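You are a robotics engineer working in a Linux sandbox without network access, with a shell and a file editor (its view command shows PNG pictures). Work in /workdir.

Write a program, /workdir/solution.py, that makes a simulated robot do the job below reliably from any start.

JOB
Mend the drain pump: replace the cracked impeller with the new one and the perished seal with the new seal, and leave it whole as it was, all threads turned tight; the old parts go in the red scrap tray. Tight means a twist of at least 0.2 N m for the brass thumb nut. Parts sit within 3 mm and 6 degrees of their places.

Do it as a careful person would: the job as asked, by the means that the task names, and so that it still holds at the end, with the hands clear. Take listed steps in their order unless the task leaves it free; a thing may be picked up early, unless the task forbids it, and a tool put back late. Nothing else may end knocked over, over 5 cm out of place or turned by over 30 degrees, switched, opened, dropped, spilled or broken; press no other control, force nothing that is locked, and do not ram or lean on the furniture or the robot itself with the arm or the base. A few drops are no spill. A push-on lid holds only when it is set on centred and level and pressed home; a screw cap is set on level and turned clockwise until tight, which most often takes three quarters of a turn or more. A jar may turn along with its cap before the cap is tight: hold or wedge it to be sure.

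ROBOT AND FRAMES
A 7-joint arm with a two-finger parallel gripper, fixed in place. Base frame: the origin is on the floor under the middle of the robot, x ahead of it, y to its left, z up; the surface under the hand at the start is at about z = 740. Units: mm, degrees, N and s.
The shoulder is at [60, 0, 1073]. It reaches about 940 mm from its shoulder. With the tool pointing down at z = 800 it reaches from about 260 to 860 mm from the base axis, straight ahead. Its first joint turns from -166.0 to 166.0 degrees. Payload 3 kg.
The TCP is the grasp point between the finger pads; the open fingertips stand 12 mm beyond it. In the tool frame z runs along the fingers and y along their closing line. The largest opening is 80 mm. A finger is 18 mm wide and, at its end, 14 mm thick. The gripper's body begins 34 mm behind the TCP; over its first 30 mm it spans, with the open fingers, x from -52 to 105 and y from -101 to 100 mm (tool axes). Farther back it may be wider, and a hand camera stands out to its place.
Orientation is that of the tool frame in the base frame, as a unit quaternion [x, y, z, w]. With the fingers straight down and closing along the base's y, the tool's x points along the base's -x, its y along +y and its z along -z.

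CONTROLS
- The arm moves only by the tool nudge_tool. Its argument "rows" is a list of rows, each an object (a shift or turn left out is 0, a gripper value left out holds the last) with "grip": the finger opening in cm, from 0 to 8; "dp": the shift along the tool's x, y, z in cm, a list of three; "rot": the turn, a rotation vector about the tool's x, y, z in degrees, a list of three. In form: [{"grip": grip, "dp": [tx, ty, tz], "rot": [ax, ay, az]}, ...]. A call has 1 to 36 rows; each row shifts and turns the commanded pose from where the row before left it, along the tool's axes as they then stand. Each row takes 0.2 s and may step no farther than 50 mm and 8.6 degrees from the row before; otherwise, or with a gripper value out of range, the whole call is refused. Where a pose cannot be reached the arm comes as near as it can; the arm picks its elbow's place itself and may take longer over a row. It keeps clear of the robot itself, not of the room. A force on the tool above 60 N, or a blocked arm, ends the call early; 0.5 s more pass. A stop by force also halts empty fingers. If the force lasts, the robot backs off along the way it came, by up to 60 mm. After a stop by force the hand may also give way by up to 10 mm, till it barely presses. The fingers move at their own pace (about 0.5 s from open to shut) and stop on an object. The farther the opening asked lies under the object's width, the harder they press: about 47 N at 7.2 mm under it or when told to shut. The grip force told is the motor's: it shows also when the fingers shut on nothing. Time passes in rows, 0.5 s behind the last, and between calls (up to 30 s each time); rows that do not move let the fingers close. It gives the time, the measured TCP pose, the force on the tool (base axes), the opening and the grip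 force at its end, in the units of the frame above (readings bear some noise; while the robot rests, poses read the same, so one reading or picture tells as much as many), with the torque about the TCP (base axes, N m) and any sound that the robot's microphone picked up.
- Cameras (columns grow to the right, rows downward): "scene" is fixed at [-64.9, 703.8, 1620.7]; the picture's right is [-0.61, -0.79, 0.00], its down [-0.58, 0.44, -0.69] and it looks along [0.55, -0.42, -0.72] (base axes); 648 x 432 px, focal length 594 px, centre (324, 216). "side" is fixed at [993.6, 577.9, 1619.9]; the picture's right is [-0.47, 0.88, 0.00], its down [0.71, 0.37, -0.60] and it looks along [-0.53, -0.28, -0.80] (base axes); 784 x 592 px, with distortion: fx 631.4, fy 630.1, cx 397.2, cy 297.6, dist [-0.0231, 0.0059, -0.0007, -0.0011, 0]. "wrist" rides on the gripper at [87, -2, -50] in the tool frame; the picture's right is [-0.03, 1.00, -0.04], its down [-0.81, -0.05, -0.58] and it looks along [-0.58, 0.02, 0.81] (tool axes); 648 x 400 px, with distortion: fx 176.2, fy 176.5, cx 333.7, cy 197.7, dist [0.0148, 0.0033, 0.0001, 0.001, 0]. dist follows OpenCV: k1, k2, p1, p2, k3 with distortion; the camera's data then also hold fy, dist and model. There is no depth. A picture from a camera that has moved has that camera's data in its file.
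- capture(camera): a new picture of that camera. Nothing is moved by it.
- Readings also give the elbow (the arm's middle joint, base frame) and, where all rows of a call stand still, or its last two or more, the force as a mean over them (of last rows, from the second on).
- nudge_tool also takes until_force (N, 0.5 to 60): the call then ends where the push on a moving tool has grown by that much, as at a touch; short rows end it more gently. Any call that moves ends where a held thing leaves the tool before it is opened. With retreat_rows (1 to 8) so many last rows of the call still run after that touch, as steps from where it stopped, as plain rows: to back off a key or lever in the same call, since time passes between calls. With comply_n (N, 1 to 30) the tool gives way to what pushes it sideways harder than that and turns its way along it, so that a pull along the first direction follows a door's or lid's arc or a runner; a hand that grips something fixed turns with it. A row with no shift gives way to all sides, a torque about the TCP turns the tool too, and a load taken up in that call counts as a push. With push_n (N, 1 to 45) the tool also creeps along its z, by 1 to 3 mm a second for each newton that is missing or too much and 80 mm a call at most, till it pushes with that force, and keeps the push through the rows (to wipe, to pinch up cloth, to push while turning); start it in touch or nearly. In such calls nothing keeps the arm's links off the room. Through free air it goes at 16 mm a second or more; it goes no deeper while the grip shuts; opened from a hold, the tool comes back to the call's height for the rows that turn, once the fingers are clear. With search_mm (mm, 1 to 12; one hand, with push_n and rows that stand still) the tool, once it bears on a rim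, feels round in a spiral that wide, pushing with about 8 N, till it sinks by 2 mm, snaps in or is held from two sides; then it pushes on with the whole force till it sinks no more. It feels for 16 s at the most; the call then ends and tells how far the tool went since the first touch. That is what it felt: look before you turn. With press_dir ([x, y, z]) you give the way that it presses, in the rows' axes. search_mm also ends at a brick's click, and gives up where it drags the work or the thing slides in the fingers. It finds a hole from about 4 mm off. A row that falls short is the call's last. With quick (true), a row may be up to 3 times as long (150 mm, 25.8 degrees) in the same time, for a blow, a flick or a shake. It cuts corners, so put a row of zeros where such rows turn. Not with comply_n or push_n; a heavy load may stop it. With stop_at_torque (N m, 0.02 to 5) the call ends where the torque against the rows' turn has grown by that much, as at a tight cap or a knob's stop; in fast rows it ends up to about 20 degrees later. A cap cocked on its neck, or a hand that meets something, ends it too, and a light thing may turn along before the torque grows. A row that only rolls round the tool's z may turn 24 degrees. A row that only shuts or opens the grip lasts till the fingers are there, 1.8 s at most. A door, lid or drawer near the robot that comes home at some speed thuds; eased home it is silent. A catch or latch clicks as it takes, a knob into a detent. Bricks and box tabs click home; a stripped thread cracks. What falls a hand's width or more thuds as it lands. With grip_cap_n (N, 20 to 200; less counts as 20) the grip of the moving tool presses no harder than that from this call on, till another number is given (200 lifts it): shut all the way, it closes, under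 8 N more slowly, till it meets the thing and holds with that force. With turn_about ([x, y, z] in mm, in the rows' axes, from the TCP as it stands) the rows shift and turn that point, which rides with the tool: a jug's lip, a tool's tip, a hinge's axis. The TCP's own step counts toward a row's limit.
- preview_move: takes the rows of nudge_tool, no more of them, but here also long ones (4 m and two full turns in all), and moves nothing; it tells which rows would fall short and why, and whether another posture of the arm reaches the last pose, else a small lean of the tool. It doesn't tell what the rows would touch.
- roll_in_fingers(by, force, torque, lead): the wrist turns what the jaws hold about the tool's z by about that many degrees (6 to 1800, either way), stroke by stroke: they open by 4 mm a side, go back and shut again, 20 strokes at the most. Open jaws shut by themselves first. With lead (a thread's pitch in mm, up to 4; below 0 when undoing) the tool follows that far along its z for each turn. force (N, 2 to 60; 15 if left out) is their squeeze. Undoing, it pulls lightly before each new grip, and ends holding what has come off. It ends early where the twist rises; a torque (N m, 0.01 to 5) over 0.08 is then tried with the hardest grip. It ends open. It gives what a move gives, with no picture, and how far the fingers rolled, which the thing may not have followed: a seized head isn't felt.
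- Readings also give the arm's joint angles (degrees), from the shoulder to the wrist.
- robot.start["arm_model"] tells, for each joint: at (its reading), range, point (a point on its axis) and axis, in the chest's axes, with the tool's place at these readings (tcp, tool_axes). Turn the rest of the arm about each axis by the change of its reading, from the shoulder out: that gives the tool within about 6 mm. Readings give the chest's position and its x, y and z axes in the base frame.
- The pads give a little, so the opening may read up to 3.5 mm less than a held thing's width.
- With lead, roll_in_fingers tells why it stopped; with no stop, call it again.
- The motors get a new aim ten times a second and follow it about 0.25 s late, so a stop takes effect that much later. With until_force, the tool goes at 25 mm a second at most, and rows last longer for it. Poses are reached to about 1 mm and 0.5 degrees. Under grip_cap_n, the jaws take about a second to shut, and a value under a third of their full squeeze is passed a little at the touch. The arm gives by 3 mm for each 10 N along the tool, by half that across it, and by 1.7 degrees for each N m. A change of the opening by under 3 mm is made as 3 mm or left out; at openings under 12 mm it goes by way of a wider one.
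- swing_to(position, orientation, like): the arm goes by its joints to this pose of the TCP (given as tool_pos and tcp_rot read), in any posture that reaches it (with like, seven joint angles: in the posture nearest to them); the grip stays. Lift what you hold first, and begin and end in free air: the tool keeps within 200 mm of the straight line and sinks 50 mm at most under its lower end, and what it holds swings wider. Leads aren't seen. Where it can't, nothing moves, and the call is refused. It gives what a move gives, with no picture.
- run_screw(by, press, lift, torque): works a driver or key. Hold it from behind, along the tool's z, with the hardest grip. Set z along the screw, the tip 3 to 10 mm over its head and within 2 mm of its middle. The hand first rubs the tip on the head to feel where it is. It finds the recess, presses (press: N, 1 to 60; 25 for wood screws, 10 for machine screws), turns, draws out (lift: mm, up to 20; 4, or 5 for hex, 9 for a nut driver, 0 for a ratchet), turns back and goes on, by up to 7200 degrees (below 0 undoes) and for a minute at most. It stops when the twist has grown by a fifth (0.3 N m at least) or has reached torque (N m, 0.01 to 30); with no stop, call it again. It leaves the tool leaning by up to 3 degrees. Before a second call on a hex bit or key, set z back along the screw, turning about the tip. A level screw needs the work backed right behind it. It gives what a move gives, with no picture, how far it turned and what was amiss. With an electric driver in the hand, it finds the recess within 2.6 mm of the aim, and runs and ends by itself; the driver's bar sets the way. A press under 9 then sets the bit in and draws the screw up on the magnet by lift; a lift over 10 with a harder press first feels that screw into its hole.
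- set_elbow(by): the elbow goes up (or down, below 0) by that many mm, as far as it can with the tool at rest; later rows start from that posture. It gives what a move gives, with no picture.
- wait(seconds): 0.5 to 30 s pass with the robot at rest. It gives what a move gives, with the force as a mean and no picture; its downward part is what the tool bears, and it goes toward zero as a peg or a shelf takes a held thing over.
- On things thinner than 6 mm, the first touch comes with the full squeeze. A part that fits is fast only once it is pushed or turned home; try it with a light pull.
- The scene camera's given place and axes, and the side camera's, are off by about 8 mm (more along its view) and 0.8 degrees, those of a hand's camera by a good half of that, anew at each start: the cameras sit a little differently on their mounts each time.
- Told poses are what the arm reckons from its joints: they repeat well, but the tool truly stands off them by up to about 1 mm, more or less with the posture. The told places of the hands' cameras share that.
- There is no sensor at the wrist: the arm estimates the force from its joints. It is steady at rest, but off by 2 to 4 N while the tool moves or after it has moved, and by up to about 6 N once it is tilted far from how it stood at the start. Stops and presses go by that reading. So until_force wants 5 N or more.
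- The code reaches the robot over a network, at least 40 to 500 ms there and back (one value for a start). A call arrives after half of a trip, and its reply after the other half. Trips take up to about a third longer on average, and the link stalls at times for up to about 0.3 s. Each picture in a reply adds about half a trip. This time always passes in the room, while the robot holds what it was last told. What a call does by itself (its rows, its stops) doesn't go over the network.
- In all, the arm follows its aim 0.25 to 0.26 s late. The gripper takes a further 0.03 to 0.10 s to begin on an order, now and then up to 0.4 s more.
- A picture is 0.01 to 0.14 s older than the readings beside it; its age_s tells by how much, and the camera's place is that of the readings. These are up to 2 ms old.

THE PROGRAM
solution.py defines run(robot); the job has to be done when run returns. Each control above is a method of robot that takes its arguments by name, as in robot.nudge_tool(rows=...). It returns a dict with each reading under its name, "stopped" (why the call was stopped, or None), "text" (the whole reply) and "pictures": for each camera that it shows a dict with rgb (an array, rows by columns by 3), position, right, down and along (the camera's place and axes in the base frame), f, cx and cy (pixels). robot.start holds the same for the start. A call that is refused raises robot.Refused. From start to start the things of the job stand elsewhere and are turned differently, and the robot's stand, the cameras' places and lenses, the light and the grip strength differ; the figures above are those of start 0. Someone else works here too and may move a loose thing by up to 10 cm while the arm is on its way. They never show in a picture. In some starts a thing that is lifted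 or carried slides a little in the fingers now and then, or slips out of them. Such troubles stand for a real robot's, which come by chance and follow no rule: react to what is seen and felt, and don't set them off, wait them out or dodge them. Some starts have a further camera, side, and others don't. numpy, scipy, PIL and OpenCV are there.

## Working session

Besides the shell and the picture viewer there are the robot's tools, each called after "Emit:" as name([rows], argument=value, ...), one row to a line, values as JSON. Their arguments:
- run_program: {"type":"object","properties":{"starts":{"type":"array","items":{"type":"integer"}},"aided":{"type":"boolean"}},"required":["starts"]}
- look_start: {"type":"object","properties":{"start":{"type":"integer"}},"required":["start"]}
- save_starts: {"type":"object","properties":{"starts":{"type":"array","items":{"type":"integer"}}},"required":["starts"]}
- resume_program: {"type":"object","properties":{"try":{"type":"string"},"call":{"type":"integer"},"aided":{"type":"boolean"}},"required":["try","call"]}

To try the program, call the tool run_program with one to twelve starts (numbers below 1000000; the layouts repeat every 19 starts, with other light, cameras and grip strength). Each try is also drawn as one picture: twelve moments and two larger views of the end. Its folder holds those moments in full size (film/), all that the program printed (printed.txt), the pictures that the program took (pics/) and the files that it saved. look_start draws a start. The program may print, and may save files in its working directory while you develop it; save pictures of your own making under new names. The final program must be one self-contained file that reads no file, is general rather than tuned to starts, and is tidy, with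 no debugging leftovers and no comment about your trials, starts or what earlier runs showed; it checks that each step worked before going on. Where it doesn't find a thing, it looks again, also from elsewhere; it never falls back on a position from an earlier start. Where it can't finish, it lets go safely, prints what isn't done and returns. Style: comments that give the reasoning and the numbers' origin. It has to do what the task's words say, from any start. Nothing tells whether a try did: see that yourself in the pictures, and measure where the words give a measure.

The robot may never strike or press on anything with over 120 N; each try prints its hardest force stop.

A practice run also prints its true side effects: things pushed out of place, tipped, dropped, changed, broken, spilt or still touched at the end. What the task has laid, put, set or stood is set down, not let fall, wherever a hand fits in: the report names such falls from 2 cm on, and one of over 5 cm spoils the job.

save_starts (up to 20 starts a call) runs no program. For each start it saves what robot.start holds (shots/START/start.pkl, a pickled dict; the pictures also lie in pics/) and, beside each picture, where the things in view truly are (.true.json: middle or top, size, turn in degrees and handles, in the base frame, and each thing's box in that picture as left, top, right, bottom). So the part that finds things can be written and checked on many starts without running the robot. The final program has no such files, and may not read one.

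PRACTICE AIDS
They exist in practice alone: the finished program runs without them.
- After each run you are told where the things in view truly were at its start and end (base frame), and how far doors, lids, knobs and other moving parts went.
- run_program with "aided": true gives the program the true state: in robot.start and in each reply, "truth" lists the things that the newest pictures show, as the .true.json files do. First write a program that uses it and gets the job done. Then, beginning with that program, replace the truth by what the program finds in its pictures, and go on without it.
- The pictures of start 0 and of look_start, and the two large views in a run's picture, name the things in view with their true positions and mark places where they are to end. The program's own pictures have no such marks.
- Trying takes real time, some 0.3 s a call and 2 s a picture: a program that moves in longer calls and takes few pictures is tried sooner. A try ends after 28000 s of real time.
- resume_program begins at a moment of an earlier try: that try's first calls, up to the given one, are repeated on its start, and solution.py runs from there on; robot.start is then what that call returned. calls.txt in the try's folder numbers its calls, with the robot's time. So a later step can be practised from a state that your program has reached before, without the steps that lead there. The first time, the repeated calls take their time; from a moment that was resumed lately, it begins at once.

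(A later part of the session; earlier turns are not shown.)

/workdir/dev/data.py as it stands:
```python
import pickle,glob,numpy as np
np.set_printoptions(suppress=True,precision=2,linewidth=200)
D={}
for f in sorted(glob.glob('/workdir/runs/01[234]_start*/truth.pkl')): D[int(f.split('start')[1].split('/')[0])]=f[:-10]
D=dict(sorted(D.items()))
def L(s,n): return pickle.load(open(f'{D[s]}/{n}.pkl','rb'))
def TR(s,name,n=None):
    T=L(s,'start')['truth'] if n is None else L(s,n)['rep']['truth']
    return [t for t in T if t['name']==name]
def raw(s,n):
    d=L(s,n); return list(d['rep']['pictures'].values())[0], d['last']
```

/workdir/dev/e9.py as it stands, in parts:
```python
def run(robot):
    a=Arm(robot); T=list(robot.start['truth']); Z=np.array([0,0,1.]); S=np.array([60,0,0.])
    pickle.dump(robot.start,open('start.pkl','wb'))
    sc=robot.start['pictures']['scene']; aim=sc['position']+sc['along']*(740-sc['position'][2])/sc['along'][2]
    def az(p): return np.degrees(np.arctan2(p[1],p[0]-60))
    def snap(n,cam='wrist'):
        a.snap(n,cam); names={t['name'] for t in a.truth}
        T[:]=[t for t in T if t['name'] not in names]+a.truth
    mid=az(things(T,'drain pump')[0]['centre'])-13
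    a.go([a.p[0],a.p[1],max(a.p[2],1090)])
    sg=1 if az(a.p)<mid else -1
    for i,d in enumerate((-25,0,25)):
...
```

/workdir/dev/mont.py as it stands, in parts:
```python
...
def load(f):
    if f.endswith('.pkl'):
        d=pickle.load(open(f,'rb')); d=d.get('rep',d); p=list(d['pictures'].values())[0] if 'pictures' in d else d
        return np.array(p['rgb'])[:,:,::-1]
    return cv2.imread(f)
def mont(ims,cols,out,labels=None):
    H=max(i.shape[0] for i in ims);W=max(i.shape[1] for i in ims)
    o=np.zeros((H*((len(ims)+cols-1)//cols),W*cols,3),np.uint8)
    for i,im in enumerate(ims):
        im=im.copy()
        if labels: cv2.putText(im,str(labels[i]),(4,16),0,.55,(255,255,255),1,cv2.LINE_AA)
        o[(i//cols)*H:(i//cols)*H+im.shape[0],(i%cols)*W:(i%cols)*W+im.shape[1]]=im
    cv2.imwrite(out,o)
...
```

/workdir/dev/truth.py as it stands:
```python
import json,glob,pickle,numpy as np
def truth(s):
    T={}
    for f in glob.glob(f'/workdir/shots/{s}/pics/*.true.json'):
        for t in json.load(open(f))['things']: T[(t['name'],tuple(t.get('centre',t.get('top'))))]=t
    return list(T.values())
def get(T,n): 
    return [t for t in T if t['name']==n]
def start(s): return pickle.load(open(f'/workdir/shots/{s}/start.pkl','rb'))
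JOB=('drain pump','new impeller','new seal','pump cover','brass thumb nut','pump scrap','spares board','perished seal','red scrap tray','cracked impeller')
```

View /workdir/tmp/a.png

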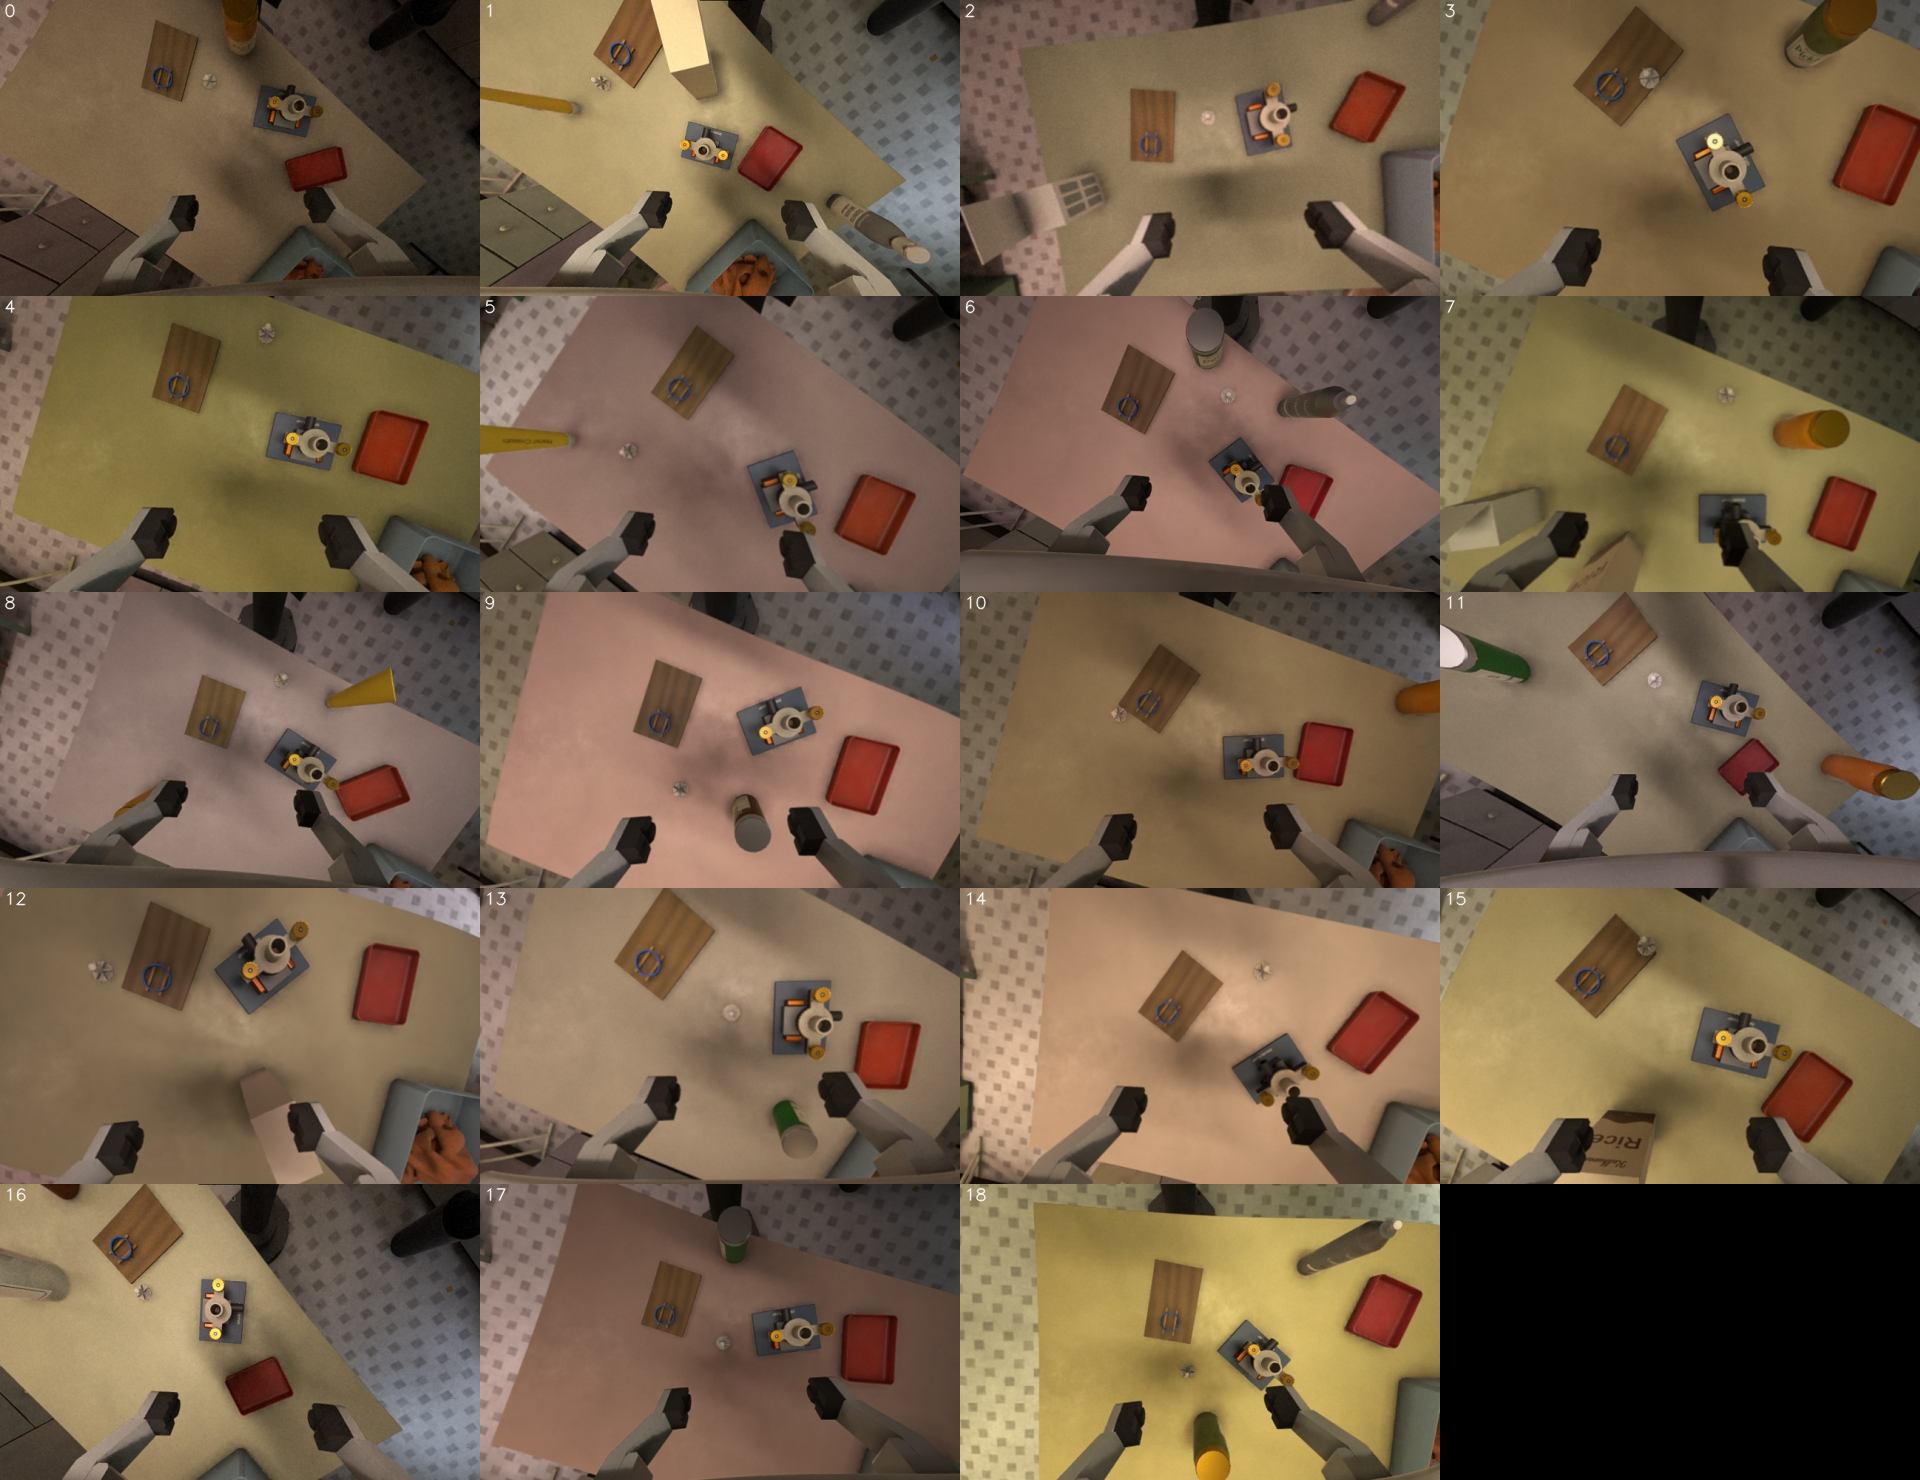

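Emit:
save_starts(starts=[60,61,62,63,64,65,66,67,68,69,70,71,72,73,74,75,76,77,78,79])

```text
shots/60: start.pkl, pics/000_scene.true.json, pics/000_wrist.true.json, pics/000_side.true.json
shots/61: start.pkl, pics/000_scene.true.json, pics/000_wrist.true.json, pics/000_side.true.json
shots/62: start.pkl, pics/000_scene.true.json, pics/000_wrist.true.json, pics/000_side.true.json
shots/63: start.pkl, pics/000_scene.true.json, pics/000_wrist.true.json, pics/000_side.true.json
shots/64: start.pkl, pics/000_scene.true.json, pics/000_wrist.true.json, pics/000_side.true.json
shots/65: start.pkl, pics/000_scene.true.json, pics/000_wrist.true.json, pics/000_side.true.json
shots/66: start.pkl, pics/000_scene.true.json, pics/000_wrist.true.json, pics/000_side.true.json
shots/67: start.pkl, pics/000_scene.true.json, pics/000_wrist.true.json, pics/000_side.true.json
shots/68: start.pkl, pics/000_scene.true.json, pics/000_wrist.true.json, pics/000_side.true.json
shots/69: start.pkl, pics/000_scene.true.json, pics/000_wrist.true.json, pics/000_side.true.json
shots/70: start.pkl, pics/000_scene.true.json, pics/000_wrist.true.json, pics/000_side.true.json
shots/71: start.pkl, pics/000_scene.true.json, pics/000_wrist.true.json, pics/000_side.true.json
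shots/72: start.pkl, pics/000_scene.true.json, pics/000_wrist.true.json, pics/000_side.true.json
shots/73: start.pkl, pics/000_scene.true.json, pics/000_wrist.true.json, pics/000_side.true.json
shots/74: start.pkl, pics/000_scene.true.json, pics/000_wrist.true.json, pics/000_side.true.json
shots/75: start.pkl, pics/000_scene.true.json, pics/000_wrist.true.json, pics/000_side.true.json
shots/76: start.pkl, pics/000_scene.true.json, pics/000_wrist.true.json, pics/000_side.true.json
shots/77: start.pkl, pics/000_scene.true.json, pics/000_wrist.true.json, pics/000_side.true.json
shots/78: start.pkl, pics/000_scene.true.json, pics/000_wrist.true.json, pics/000_side.true.json
shots/79: start.pkl, pics/000_scene.true.json, pics/000_wrist.true.json, pics/000_side.true.json
```

```bash
cd /workdir && python3 - <<'EOF'
import sys; sys.path.insert(0,'dev')
from truth import *
for l in (1,3,6,15):
  for s in range(l,80,19):
    T=truth(s)
    print(s,[(t['name'][-6:],[int(x) for x in t.get('centre',t.get('top'))[:2]],int(t['yaw'])) for t in T if t['name'] not in JOB or t['name'] in('drain pump','new impeller')],get(T,'drain pump')[0]['size'][0],[t.get('tilt') for t in get(T,'new impeller')])
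print([s for s in range(80) if 'side' not in start(s)['pictures']])
print({(start(s)['pictures']['wrist']['rgb'].shape,start(s)['pictures']['wrist'].get('model')) for s in range(80)})
EOF
```

```text
1 [('n pump', [485, 474], -49), ('peller', [644, 141], 175), ('ce box', [381, 292], 67)] 167.0 [0]
20 [('n pump', [485, 474], -49), ('peller', [644, 141], 175), ('ce box', [381, 292], 67), ('m tube', [769, 145], 116)] 167.0 [0]
39 [('n pump', [485, 474], -49), ('peller', [644, 141], 175), ('ce box', [381, 292], 67)] 167.0 [0]
58 [('n pump', [485, 474], -49), ('peller', [644, 141], 175), ('ce box', [381, 292], 67)] 167.0 [0]
77 [('n pump', [485, 474], -49), ('peller', [644, 141], 175), ('ce box', [381, 292], 67)] 167.0 [0]
3 [('n pump', [643, 250], -131), ('peller', [531, 41], -63), ('es jar', [360, 318], 93)] 179.0 [0]
22 [('n pump', [643, 250], -131), ('peller', [531, 41], -63)] 179.0 [0]
41 [('n pump', [643, 250], -131), ('peller', [531, 42], -63)] 179.0 [0]
60 [('n pump', [643, 250], -131), ('peller', [531, 42], -63)] 179.0 [0]
79 [('n pump', [643, 250], -131), ('peller', [531, 42], -63), ('es jar', [360, 318], 93)] 179.0 [0]
6 [('n pump', [546, 568], -96), ('peller', [425, 384], -82), ('as tin', [391, 269], 173)] 166.0 [0]
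25 [('n pump', [546, 568], -96), ('peller', [425, 384], -82), ('nt can', [335, 521], 64), ('as tin', [391, 269], 173)] 166.0 [0]
44 [('n pump', [546, 568], -96), ('peller', [425, 384], -82), ('as tin', [391, 269], 173), ('nt can', [335, 521], 64)] 166.0 [0]
63 [('n pump', [546, 568], -96), ('peller', [425, 384], -82), ('as tin', [391, 269], 173), ('nt can', [335, 521], 64)] 166.0 [0]
15 [('n pump', [424, 508], -63), ('peller', [388, 201], 78)] 182.0 [0]
34 [('n pump', [424, 508], -63), ('peller', [388, 201], 78)] 182.0 [0]
53 [('n pump', [424, 508], -63), ('peller', [388, 201], 78)] 182.0 [0]
72 [('n pump', [424, 508], -63), ('peller', [388, 201], 78)] 182.0 [0]
[]
{((400, 648, 3), 'radial')}
```

```bash
cd /workdir && GAM=0.7 python3 dev/mont.py tmp/a.png 3 1.9 160,0,500,360 runs/012_start3/{p1,p2,p3}.pkl runs/014_start15/{p1,p2,p3}.pkl
```

```text
(no output)
```

View /workdir/tmp/a.png

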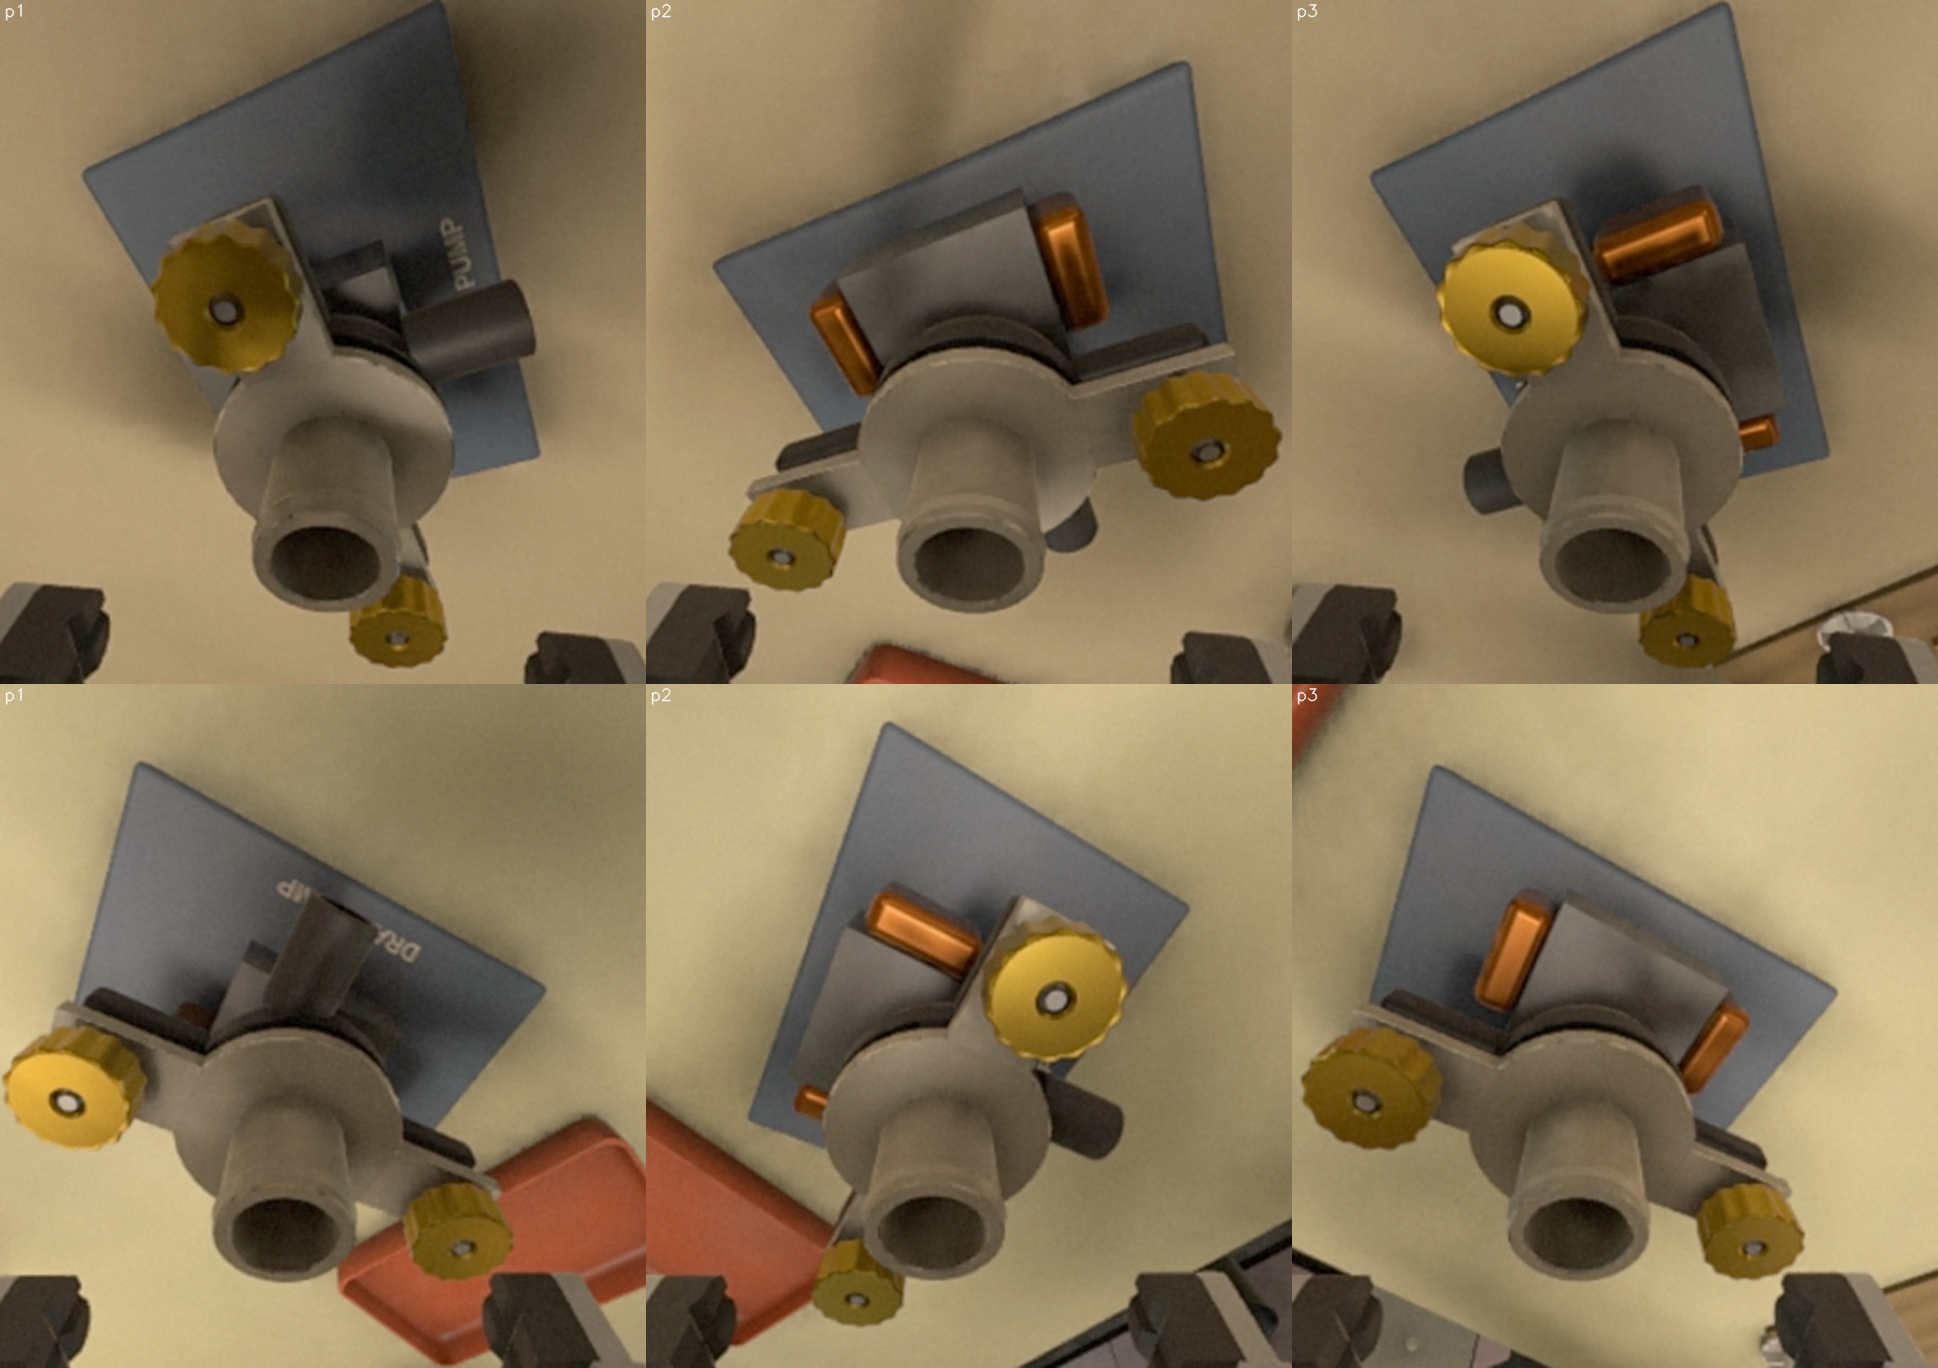

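```bash
mkdir -p /workdir/src && cd /workdir && cat > src/00_head.py <<'EOF'
"""Mend the drain pump: new impeller and seal in, the old ones into the scrap tray.

Lengths are in mm, angles in degrees, places in the base frame unless said otherwise.
"""
import cv2
import numpy as np
from scipy import ndimage
from scipy.spatial.transform import Rotation

UP = np.array([0.0, 0.0, 1.0])
SHOULDER = np.array([60.0, 0.0])
TABLE_GUESS = 740.0     # the task's figure; the pump's foot gives the true height
TIP = 12.0              # the fingertips stand this far beyond the TCP


def turn(vector):
    """The rotation matrix of a rotation vector."""
    return Rotation.from_rotvec(vector, degrees=True).as_matrix()


def turn_vector(matrix):
    return Rotation.from_matrix(matrix).as_rotvec(degrees=True)


def heading(angle):
    """The level unit vector at that angle from x."""
    return np.array([np.cos(np.radians(angle)), np.sin(np.radians(angle)), 0.0])


def angle_of(vector):
    return np.degrees(np.arctan2(vector[1], vector[0]))


def bearing(place):
    """The direction of a place as seen from the shoulder."""
    return angle_of(np.asarray(place)[:2] - SHOULDER)


def wrap(angle, period=360.0):
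    return (angle + period / 2) % period - period / 2


def at(place, z):
    return np.array([place[0], place[1], z], float)


def apart(a, b):
    """The level distance of two places."""
    return np.hypot(a[0] - b[0], a[1] - b[1])


def down(yaw, pitch=0.0):
    """Tool axes with the fingers down. The hand camera looks towards `yaw`; the jaws close across it."""
    return turn(yaw * UP) @ np.diag([-1.0, 1.0, -1.0]) @ turn([0.0, pitch, 0.0])
EOF
cat > src/20_view.py <<'EOF'


# ---------------------------------------------------------------------------------------------
# Pictures
# ---------------------------------------------------------------------------------------------

def sample(image, pixels):
    """An image's values at an (n, m, 2) array of pixels; zero outside it."""
    pixels = np.asarray(pixels, np.float32)
    return cv2.remap(image, pixels[..., 0], pixels[..., 1], cv2.INTER_LINEAR)


def blur(image, sigma):
    return cv2.GaussianBlur(np.asarray(image, np.float32), (0, 0), sigma)


class View:
    """A picture of the hand camera, with the tool's pose and opening at that time.

    `mount` is the shift and turn (tool axes) by which the camera truly sits off its told place.
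    All views share that array, so a better estimate of it also mends the earlier views.
    """

    def __init__(self, picture, tcp, axes, opening, mount):
        self.tcp, self.axes, self.mount = tcp, axes, mount
        self.place = np.array(picture["position"], float)
        self.frame = np.array([picture[key] for key in ("right", "down", "along")], float)
        self.focal = np.array([picture["f"], picture.get("fy", picture["f"])], float)
        self.centre = np.array([picture["cx"], picture["cy"]], float) - 0.5     # pixels' middles
        self.lens = np.array(picture.get("dist", np.zeros(5)), float)
        # Logarithms make an edge count alike in light and shade; the offset tames grain in the dark.
        red, green, blue = np.log(blur(picture["rgb"], 0.8) + 14.0).transpose(2, 0, 1)
        self.tones = np.dstack([(red + green + blue) / 3, blur(red - green, 0.7),
                                blur(blue - (red + green) / 2, 0.7)])           # light, redness, blueness
        self.slope_x = cv2.Scharr(self.tones, -1, 1, 0) / 32
        self.slope_y = cv2.Scharr(self.tones, -1, 0, 1) / 32
        self.slope = np.sqrt((self.slope_x ** 2 + self.slope_y ** 2).sum(2))
        self.grain = float(np.median(self.slope))
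        self.clear = self._clear_of_hand(opening)

    def pose(self, mount=None):
        mount = self.mount if mount is None else mount
        return self.place + self.axes @ mount[:3], self.frame @ turn(self.axes @ mount[3:]).T

    def project(self, points, mount=None):
        """The pixels of points; those far outside the field of view land off the picture."""
        eye, frame = self.pose(mount)
        local = (points - eye) @ frame.T
        depth = np.maximum(local[..., 2], 1e-3)
        x, y = local[..., 0] / depth, local[..., 1] / depth
        r2 = np.minimum(x * x + y * y, 6.0)
        k1, k2, p1, p2, k3 = self.lens
        radial = 1 + r2 * (k1 + r2 * (k2 + r2 * k3))
        pixels = np.stack([x * radial + 2 * p1 * x * y + p2 * (r2 + 2 * x * x),
                           y * radial + 2 * p2 * x * y + p1 * (r2 + 2 * y * y)], -1) * self.focal + self.centre
        folded = 1 + r2 * (3 * k1 + r2 * (5 * k2 + r2 * 7 * k3)) < 0.2         # the lens formula turns back
        pixels[(r2 >= 6.0) | folded] = -1e3
        return pixels

    def _clear_of_hand(self, opening):
        """1 where the picture shows the room, 0 on the fingers, the gripper's body and the border."""
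        clear = np.zeros(self.slope.shape, np.float32)
        clear[3:-3, 3:-3] = 1
        half = opening / 2
        solids = [[(x, y, -32) for x in (-45, -20, 10) for y in np.linspace(-100, 100, 21)]]
        for side in (-1, 1):
            pad = [(10, -1, 13), (10, 15, 13), (10, -1, -9), (10, 20, -9)]
            link = [(10, 6, -5), (10, 20, -5), (14, 12, -36), (14, 58, -36)]
            solids += [[(s * x, side * (half + y), z) for x, y, z in part for s in (-1, 1)] for part in (pad, link)]
        for solid in solids:
            pixels = self.project(self.tcp + np.array(solid, float) @ self.axes.T)
            pixels = pixels[pixels[:, 0] > -1e3].astype(np.int32)
            if len(pixels) > 2:
                cv2.fillConvexPoly(clear, cv2.convexHull(pixels), 0)
        # Until the mount is known the fingers may show 8 mm off, at 100 mm from the camera.
        margin = int(self.focal[0] * (0.01 if self.mount.any() else 0.08))
        return cv2.erode(clear, cv2.getStructuringElement(cv2.MORPH_ELLIPSE, (2 * margin + 1,) * 2),
                         borderType=cv2.BORDER_REPLICATE)

    def edge_strength(self, pixels, normals):
        """From 0 to 1: how clearly an edge runs through each pixel (n, m, 2) square to its normal (n, 2)."""
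        sx, sy = sample(self.slope_x, pixels), sample(self.slope_y, pixels)
        nx, ny = normals[:, 0, None, None], normals[:, 1, None, None]
        across = np.linalg.norm(sx * nx + sy * ny, axis=-1)
        along = np.linalg.norm(sy * nx - sx * ny, axis=-1)
        step = np.maximum(across - 0.7 * along, 0)
        return step / (step + 0.02 + 2 * self.grain)
EOF
cat > src/30_fit.py <<'EOF'


# ---------------------------------------------------------------------------------------------
# Shapes, and fitting them to the edges in pictures
# ---------------------------------------------------------------------------------------------
# A pose is (x, y, z, yaw, tilt about x, tilt about y, size) of a shape's foot.

YAW, SIZE = 3, 6


def pose_of(place, yaw=0.0, size=1.0):
    return np.array([*place, yaw, 0.0, 0.0, size], float)


def axes_of(pose):
    return turn([pose[4], pose[5], 0.0]) @ turn(pose[YAW] * UP)


def placed(points, pose):
    return pose[:3] + pose[SIZE] * np.asarray(points, float) @ axes_of(pose).T


class Shape:
    """A thing made of upright drums (x, y, radius, foot, top) and blocks (x, y, half x, half y, foot, top).

    Rims (x, y, radius, z) are further circles on it, such as bores. Screens are blocks that hide
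    what is behind them but give no edges themselves.
    """

    def __init__(self, drums=(), blocks=(), rims=(), screens=()):
        self.drums, self.blocks, self.rims, self.screens = list(drums), list(blocks), list(rims), list(screens)

    def __add__(self, other):
        return Shape(self.drums + other.drums, self.blocks + other.blocks, self.rims + other.rims,
                     self.screens + other.screens)

    def shifted(self, x, z):
        return Shape([np.add(drum, (x, 0, 0, z, z)) for drum in self.drums],
                     [np.add(block, (x, 0, 0, 0, z, z)) for block in self.blocks],
                     [np.add(rim, (x, 0, 0, z)) for rim in self.rims])

    def edges(self, eye):
        """Points on all edges and on the drums' outlines from that eye, and the edges' directions."""
        circles, lines = list(self.rims), []
        for x, y, radius, foot, top in self.drums:
            circles += [(x, y, radius, foot), (x, y, radius, top)]
            spread = np.degrees(np.arccos(min(1.0, radius / max(apart(eye, (x, y)), 1e-6))))
            for side in (-1, 1):
                flank = at((x, y), 0) + radius * heading(angle_of(eye[:2] - (x, y)) + side * spread)
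                lines.append((flank + foot * UP, flank + top * UP))
        for x, y, hx, hy, foot, top in self.blocks:
            corners = [(x - hx, y - hy), (x + hx, y - hy), (x + hx, y + hy), (x - hx, y + hy)]
            lines += [(at(corners[i - 1], z), at(corners[i], z)) for i in range(4) for z in (foot, top)]
        points, ways = [], []
        for x, y, radius, z in circles:
            angles = np.linspace(0, 2 * np.pi, 12 + int(1.5 * radius), endpoint=False)
            spokes = np.stack([np.cos(angles), np.sin(angles), 0 * angles], 1)
            points.append((x, y, z) + radius * spokes)
            ways.append(np.cross(UP, spokes))
        for a, b in lines:
            length = np.linalg.norm(b - a)
            count = int(min(length / 2.5, 32))
            points.append(a + (b - a) * ((np.arange(count) + 0.5) / max(count, 1))[:, None])
            ways.append(np.tile((b - a) / length, (count, 1)))
        return np.vstack(points), np.vstack(ways)

    def hides(self, points, eye):
        """Whether the way from each point to the eye leads through the shape."""
        way = eye - points + 1e-9
        skin = 0.15                     # so that an edge isn't hidden by its own solid

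        def slab(axis, low, high):
            ends = (np.array([[low + skin], [high - skin]]) - points[:, axis]) / way[:, axis]
            return ends.min(0), ends.max(0)

        def crossed(*spans):
            enter, leave = np.max([s[0] for s in spans], 0), np.min([s[1] for s in spans], 0)
            return (enter < leave) & (leave > 0) & (enter < 1)

        hidden = np.zeros(len(points), bool)
        for x, y, radius, foot, top in self.drums:
            off = points[:, :2] - (x, y)
            a, b = (way[:, :2] ** 2).sum(1), (off * way[:, :2]).sum(1)
            root = np.sqrt(np.maximum(b * b - a * ((off ** 2).sum(1) - (radius - skin) ** 2), 0))
            hidden |= crossed(((-b - root) / a, (-b + root) / a), slab(2, foot, top))
        for x, y, hx, hy, foot, top in self.blocks + self.screens:
            hidden |= crossed(slab(0, x - hx, x + hx), slab(1, y - hy, y + hy), slab(2, foot, top))
        return hidden

    def outline(self, view, pose):
        """The edge points that the view shows (shape's frame), their pixels and their normals there."""
        eye = (view.pose()[0] - pose[:3]) @ axes_of(pose) / pose[SIZE]
        points, ways = self.edges(eye)
        pixels = view.project(placed(points, pose))
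        run = view.project(placed(points + 0.1 * ways, pose)) - pixels
        normals = run[:, ::-1] * (1, -1) / (np.linalg.norm(run, axis=1, keepdims=True) + 1e-12)
        seen = ~self.hides(points, eye) & (sample(view.clear, pixels[:, None])[:, 0] > 0.99)
        return points[seen], pixels[seen], normals[seen]

    def strength(self, view, pixels, normals):
        return view.edge_strength(pixels, normals)

    def likeness(self, views, pose):
        """From 0 to about 0.7: how much better the outline lies on edges than it would a little aside."""
        gains = []
        for view in views:
            _, pixels, normals = self.outline(view, pose)
            if len(pixels):
                steps = np.array([-0.7, 0, 0.7, -7, -5, -3, 3, 5, 7])
                strength = self.strength(view, pixels[:, None] + steps[:, None] * normals[:, None], normals)
                gains += list(strength[:, :3].max(1) - strength[:, 3:].mean(1))
        return float(np.sum(gains) / max(len(gains), 30))

    def slide(self, view, pixels, normals, reach):
        """The shift of the whole outline, up to `reach` pixels, that lays it best on edges."""
        steps = np.arange(-reach, reach + 0.1, 1.0 if reach < 13 else 1.5)
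        shifts = np.stack(np.meshgrid(steps, steps), -1).reshape(-1, 2)
        few = slice(None, None, 1 + len(pixels) // 250)
        return shifts[self.strength(view, pixels[few, None] + shifts, normals[few]).mean(0).argmax()]

    def match(self, view, pose, reach, slide):
        """For each outline point, the clearest near edge along its normal: (points, pixels, normals, weights)."""
        points, pixels, normals = self.outline(view, pose)
        if len(points) < 12:
            return None
        if slide:
            pixels = pixels + self.slide(view, pixels, normals, slide)
        steps = np.arange(-1.5 * reach - 1, 1.5 * reach + 1.1, 0.25)
        strength = self.strength(view, pixels[:, None] + steps[:, None] * normals[:, None], normals)
        strength = ndimage.gaussian_filter1d(strength, 2.0, axis=1, mode="nearest")
        peaks = np.zeros_like(strength)
        middle = strength[:, 1:-1]
        peaks[:, 1:-1] = middle * ((middle >= strength[:, :-2]) & (middle > strength[:, 2:]))
        best = (peaks * np.exp(-0.5 * (steps / reach) ** 2)).argmax(1)
        return points, pixels + steps[best, None] * normals, normals, peaks[np.arange(len(best)), best]

    def fit(self, views, pose, doubt, slide=0, calibrate=False):
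        """The pose that lays the shape on the views' edges.

        `doubt` tells how far each number of the given pose may be off (0: it is known).
        With `calibrate` the camera's mount is fitted along with it.
        """
        mount = views[0].mount
        # The task's figures for a hand camera: a good half of 8 mm and 0.8 degrees.
        doubt = np.r_[doubt, np.array([4.0] * 3 + [0.45] * 3) * calibrate]
        prior, state, free = np.r_[pose, np.zeros(6)], np.r_[pose, mount], np.flatnonzero(doubt)
        for round_, reach in enumerate((3, 3, 3, 2, 2, 1.5, 1, 1)):
            matches = [(view, self.match(view, state[:7], reach, slide if round_ < 2 else 0)) for view in views]
            matches = [(view, *match) for view, match in matches if match]
            if not matches:
                break

            def misfit(s):
                return np.concatenate([((view.project(placed(points, s[:7]), s[7:]) - pixels) * normals).sum(1)
                                       for view, points, pixels, normals, _ in matches])

            clarity = np.concatenate([match[4] for match in matches])
            for step in range(3):
                error = misfit(state)
                slopes = np.stack([(misfit(state + 1e-3 * doubt * (np.arange(13) == i)) - error) / 1e-3
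                                   for i in free], 1)
                spread = 0.4 * reach + (slide if round_ < 2 and step == 0 else 0)
                weights = clarity ** 2 / (1 + (error / spread) ** 2) * (np.abs(slopes).max(1) < 1e4)
                normal = slopes.T @ (slopes * weights[:, None]) + np.eye(len(free))
                pull = slopes.T @ (weights * error) + (state - prior)[free] / doubt[free]
                state[free] -= np.linalg.solve(normal, pull) * doubt[free]
            mount[:] = state[7:]
        return state[:7]
EOF
cat > src/35_parts.py <<'EOF'


STUD = 53.8
NUT = Shape(drums=[(0, 0, 13.7, 0, 16.7)], rims=[(0, 0, 3.4, 16.7)])
COVER = Shape(drums=[(0, 0, 32.3, 0, 6), (0, 0, 14.7, 6, 39)], blocks=[(0, 0, 66.5, 11, 0, 6)], rims=[(0, 0, 11.3, 39)])
BODY = Shape(drums=[(0, 0, 31.5, 62, 78)], blocks=[(0, 0, 88, 63.5, 0, 8), (0, 0, 64, 10, 62, 72)],
             screens=[(0, 17, 45, 42, 8, 45), (10, -45, 12, 24, 52, 76)])
PUMP = BODY + COVER.shifted(0, 85) + NUT.shifted(-STUD, 91) + NUT.shifted(STUD, 91)
EOF
cat > dev/lib.py <<'EOF'
import sys,glob,time; sys.path.insert(0,'/workdir/dev')
from data import *
from mont import load,mont
for _f in sorted(glob.glob('/workdir/src/*.py')): exec(compile(open(_f).read(),_f,'exec'))
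def mkview(d,mount):
    pic=list(d['rep']['pictures'].values())[0]; l=d['last']
    v=View(pic,np.array(l['tool_pos'],float),Rotation.from_quat(l['tcp_rot']).as_matrix(),l['width'],mount); v.rgb=pic['rgb']; v.truth=d['rep'].get('truth'); return v
def V(s,n,mount): return mkview(L(s,n),mount)
def VF(f,mount): return mkview(pickle.load(open(f,'rb')),mount)
def tpose(s):
    t=TR(s,'drain pump')[0]; return pose_of([*t['centre'][:2],t['foot_top_z'][0]],t['yaw'],t['size'][0]/176)
def draw(v,items,sc=2,half=None,gam=.65,size=None):
    px=[sh.outline(v,p)[1] for sh,p in items]; A=np.vstack(px)
    if not len(A): A=np.array([[324,200.]])
    c=(A.min(0)+A.max(0))/2; h=int(half or max(A.max(0)-A.min(0))*.56+8)
    if size: sc=size/2/h
    M=np.array([[sc,0,-sc*(c[0]-h)],[0,sc,-sc*(c[1]-h)]])
    im=cv2.warpAffine((255*(v.rgb[:,:,::-1]/255.)**gam).astype(np.uint8),M,(int(round(2*h*sc)),)*2,flags=cv2.INTER_CUBIC)
    for P,col in zip(px,[(0,255,0),(255,0,255),(0,255,255),(255,255,0)]*3):
        for p in P: cv2.circle(im,tuple(np.round((M@[*p,1])*8).astype(int)),8,col,-1,cv2.LINE_AA,3)
    return im
EOF
cat > dev/t1.py <<'EOF'
from lib import *
out={};ims=[]
for s in D:
    t0=time.time(); m=np.zeros(6); vs=[V(s,n,m) for n in('sv0','sv1','sv2','p0','p1','p2','p3')]; T=tpose(s)
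    p=PUMP.fit(vs[:4],T,[10,10,10,5,0,0,.04],slide=10,calibrate=True); m1=m.copy()
    p=PUMP.fit(vs,p,[10,10,10,5,0,0,.04],slide=16,calibrate=True)
    print(s,(p-T)[[0,1,2,3]],round((p-T)[6]*176,1),'m',m,'m1',m1[:3],np.array([PUMP.likeness([v],p) for v in vs]),round(time.time()-t0,1))
    out[s]=(p,m.copy())
    if s in(3,15): ims+=[draw(v,[(PUMP,p)],size=640) for v in vs[4:]]
pickle.dump(out,open('/workdir/tmp/cal.pkl','wb')); mont(ims,3,'/workdir/tmp/a.png')
EOF
python3 dev/t1.py
```

```text
0 [-0.9  -0.11 -1.32  0.35] 0.3 m [-0.45 -1.03  4.84  0.05 -0.06  0.18] m1 [-0.93  1.78  3.  ] [0.42 0.44 0.42 0.4  0.35 0.39 0.34] 1.1
1 [ 0.81 -0.68 -2.1  -0.11] 0.9 m [-3.99 -2.68  4.73 -0.47 -0.16 -0.02] m1 [-3.11 -1.76  7.47] [0.39 0.43 0.44 0.41 0.35 0.41 0.35] 1.2
2 [-0.47  1.18  0.06  0.3 ] 1.0 m [-7.83 -7.3   6.66 -0.37 -0.28  0.07] m1 [-8.55 -1.89  4.19] [0.36 0.35 0.33 0.37 0.32 0.3  0.33] 1.1
3 [-0.15 -0.13 -0.37 -0.23] -1.9 m [-4.15  2.5   4.77  0.37 -0.41 -0.29] m1 [-5.72  1.49  1.89] [0.33 0.44 0.36 0.41 0.37 0.3  0.34] 1.0
4 [ 0.16 -1.48 -0.69 -0.15] -0.7 m [-1.49 -2.55  4.53 -0.24  0.22  0.49] m1 [-1.97  0.24  4.16] [0.38 0.43 0.41 0.38 0.32 0.37 0.31] 1.0
5 [-0.27 -1.19  0.47  0.3 ] -1.5 m [5.   3.33 1.24 0.19 0.14 0.16] m1 [2.71 4.31 0.06] [0.4  0.42 0.34 0.41 0.38 0.31 0.36] 1.0
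6 [ 0.35  0.26 -0.03 -0.25] -0.3 m [ 4.82  1.2  -4.78  0.46 -0.38  0.23] m1 [ 3.89 -0.15 -5.43] [0.38 0.46 0.39 0.42 0.37 0.37 0.38] 1.0
7 [ 0.1  -0.59  1.32  0.22] -0.7 m [-3.15 -0.07 -6.2   0.02 -0.18 -0.32] m1 [-1.43  2.33 -2.19] [0.34 0.43 0.41 0.36 0.31 0.36 0.33] 1.0
8 [ 0.55 -1.8   0.67  0.38] -0.7 m [-4.85  1.06 -3.32  0.05 -0.53 -0.03] m1 [-4.59  1.53 -2.82] [0.41 0.44 0.41 0.42 0.36 0.39 0.35] 1.0
9 [ 0.42 -0.46 -1.95  0.21] 0.7 m [ 2.29  0.16  4.28 -0.53 -0.41 -0.29] m1 [ 0.73 -0.72  1.98] [0.43 0.44 0.37 0.39 0.34 0.41 0.34] 1.1
10 [-0.74  0.38 -1.48 -0.07] 0.5 m [ 4.23 -2.49  2.38 -0.01 -0.12 -0.22] m1 [ 2.73 -3.26  1.77] [0.38 0.44 0.42 0.39 0.34 0.38 0.35] 1.1
11 [ 0.08 -0.58 -2.41  0.39] 1.2 m [ 2.63 -6.62 -4.33 -0.41  0.07  0.22] m1 [ 1.74 -2.81 -5.1 ] [0.42 0.46 0.43 0.41 0.35 0.38 0.36] 1.1
12 [-0.02  0.18 -1.33 -0.41] 0.8 m [-1.42  1.92 -0.14  0.38 -0.39  0.13] m1 [-2.31  1.33 -1.21] [0.34 0.45 0.43 0.37 0.33 0.38 0.32] 1.0
13 [ 0.38  0.22 -0.21 -0.33] -0.1 m [-0.47 -3.51 -2.13  0.29 -0.14 -0.36] m1 [-1.55 -0.98 -2.77] [0.4  0.38 0.32 0.41 0.36 0.32 0.37] 1.0
14 [ 1.08 -0.57  0.72  0.09] -1.3 m [-7.08 -5.28  6.96  0.4   0.15 -0.31] m1 [-8.16 -3.22  6.21] [0.41 0.4  0.4  0.38 0.33 0.39 0.33] 0.9
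15 [ 0.07 -0.65 -0.7  -0.09] 0.9 m [-10.06  -0.47  -0.69  -0.06  -0.42   0.36] m1 [-10.47   0.83   0.02] [0.4  0.45 0.37 0.38 0.32 0.37 0.31] 1.1
16 [-0.03  0.53 -1.37  0.18] 1.9 m [-1.38 -2.39  5.64  0.47  0.31  0.17] m1 [-3.14 -2.04  1.14] [0.38 0.41 0.38 0.44 0.39 0.35 0.4 ] 1.1
17 [ 0.64 -0.43 -2.75  0.51] -0.4 m [ 1.43 -2.3  -3.49  0.17  0.22  0.13] m1 [ 2.17 -1.89 -2.26] [0.41 0.44 0.39 0.37 0.35 0.4  0.34] 1.1
18 [ 0.17 -0.78  0.82 -0.37] -1.5 m [ 2.25 -1.95 -1.22 -0.02 -0.26  0.22] m1 [ 1.73 -1.34 -3.27] [0.47 0.45 0.39 0.44 0.41 0.34 0.38] 1.0
```

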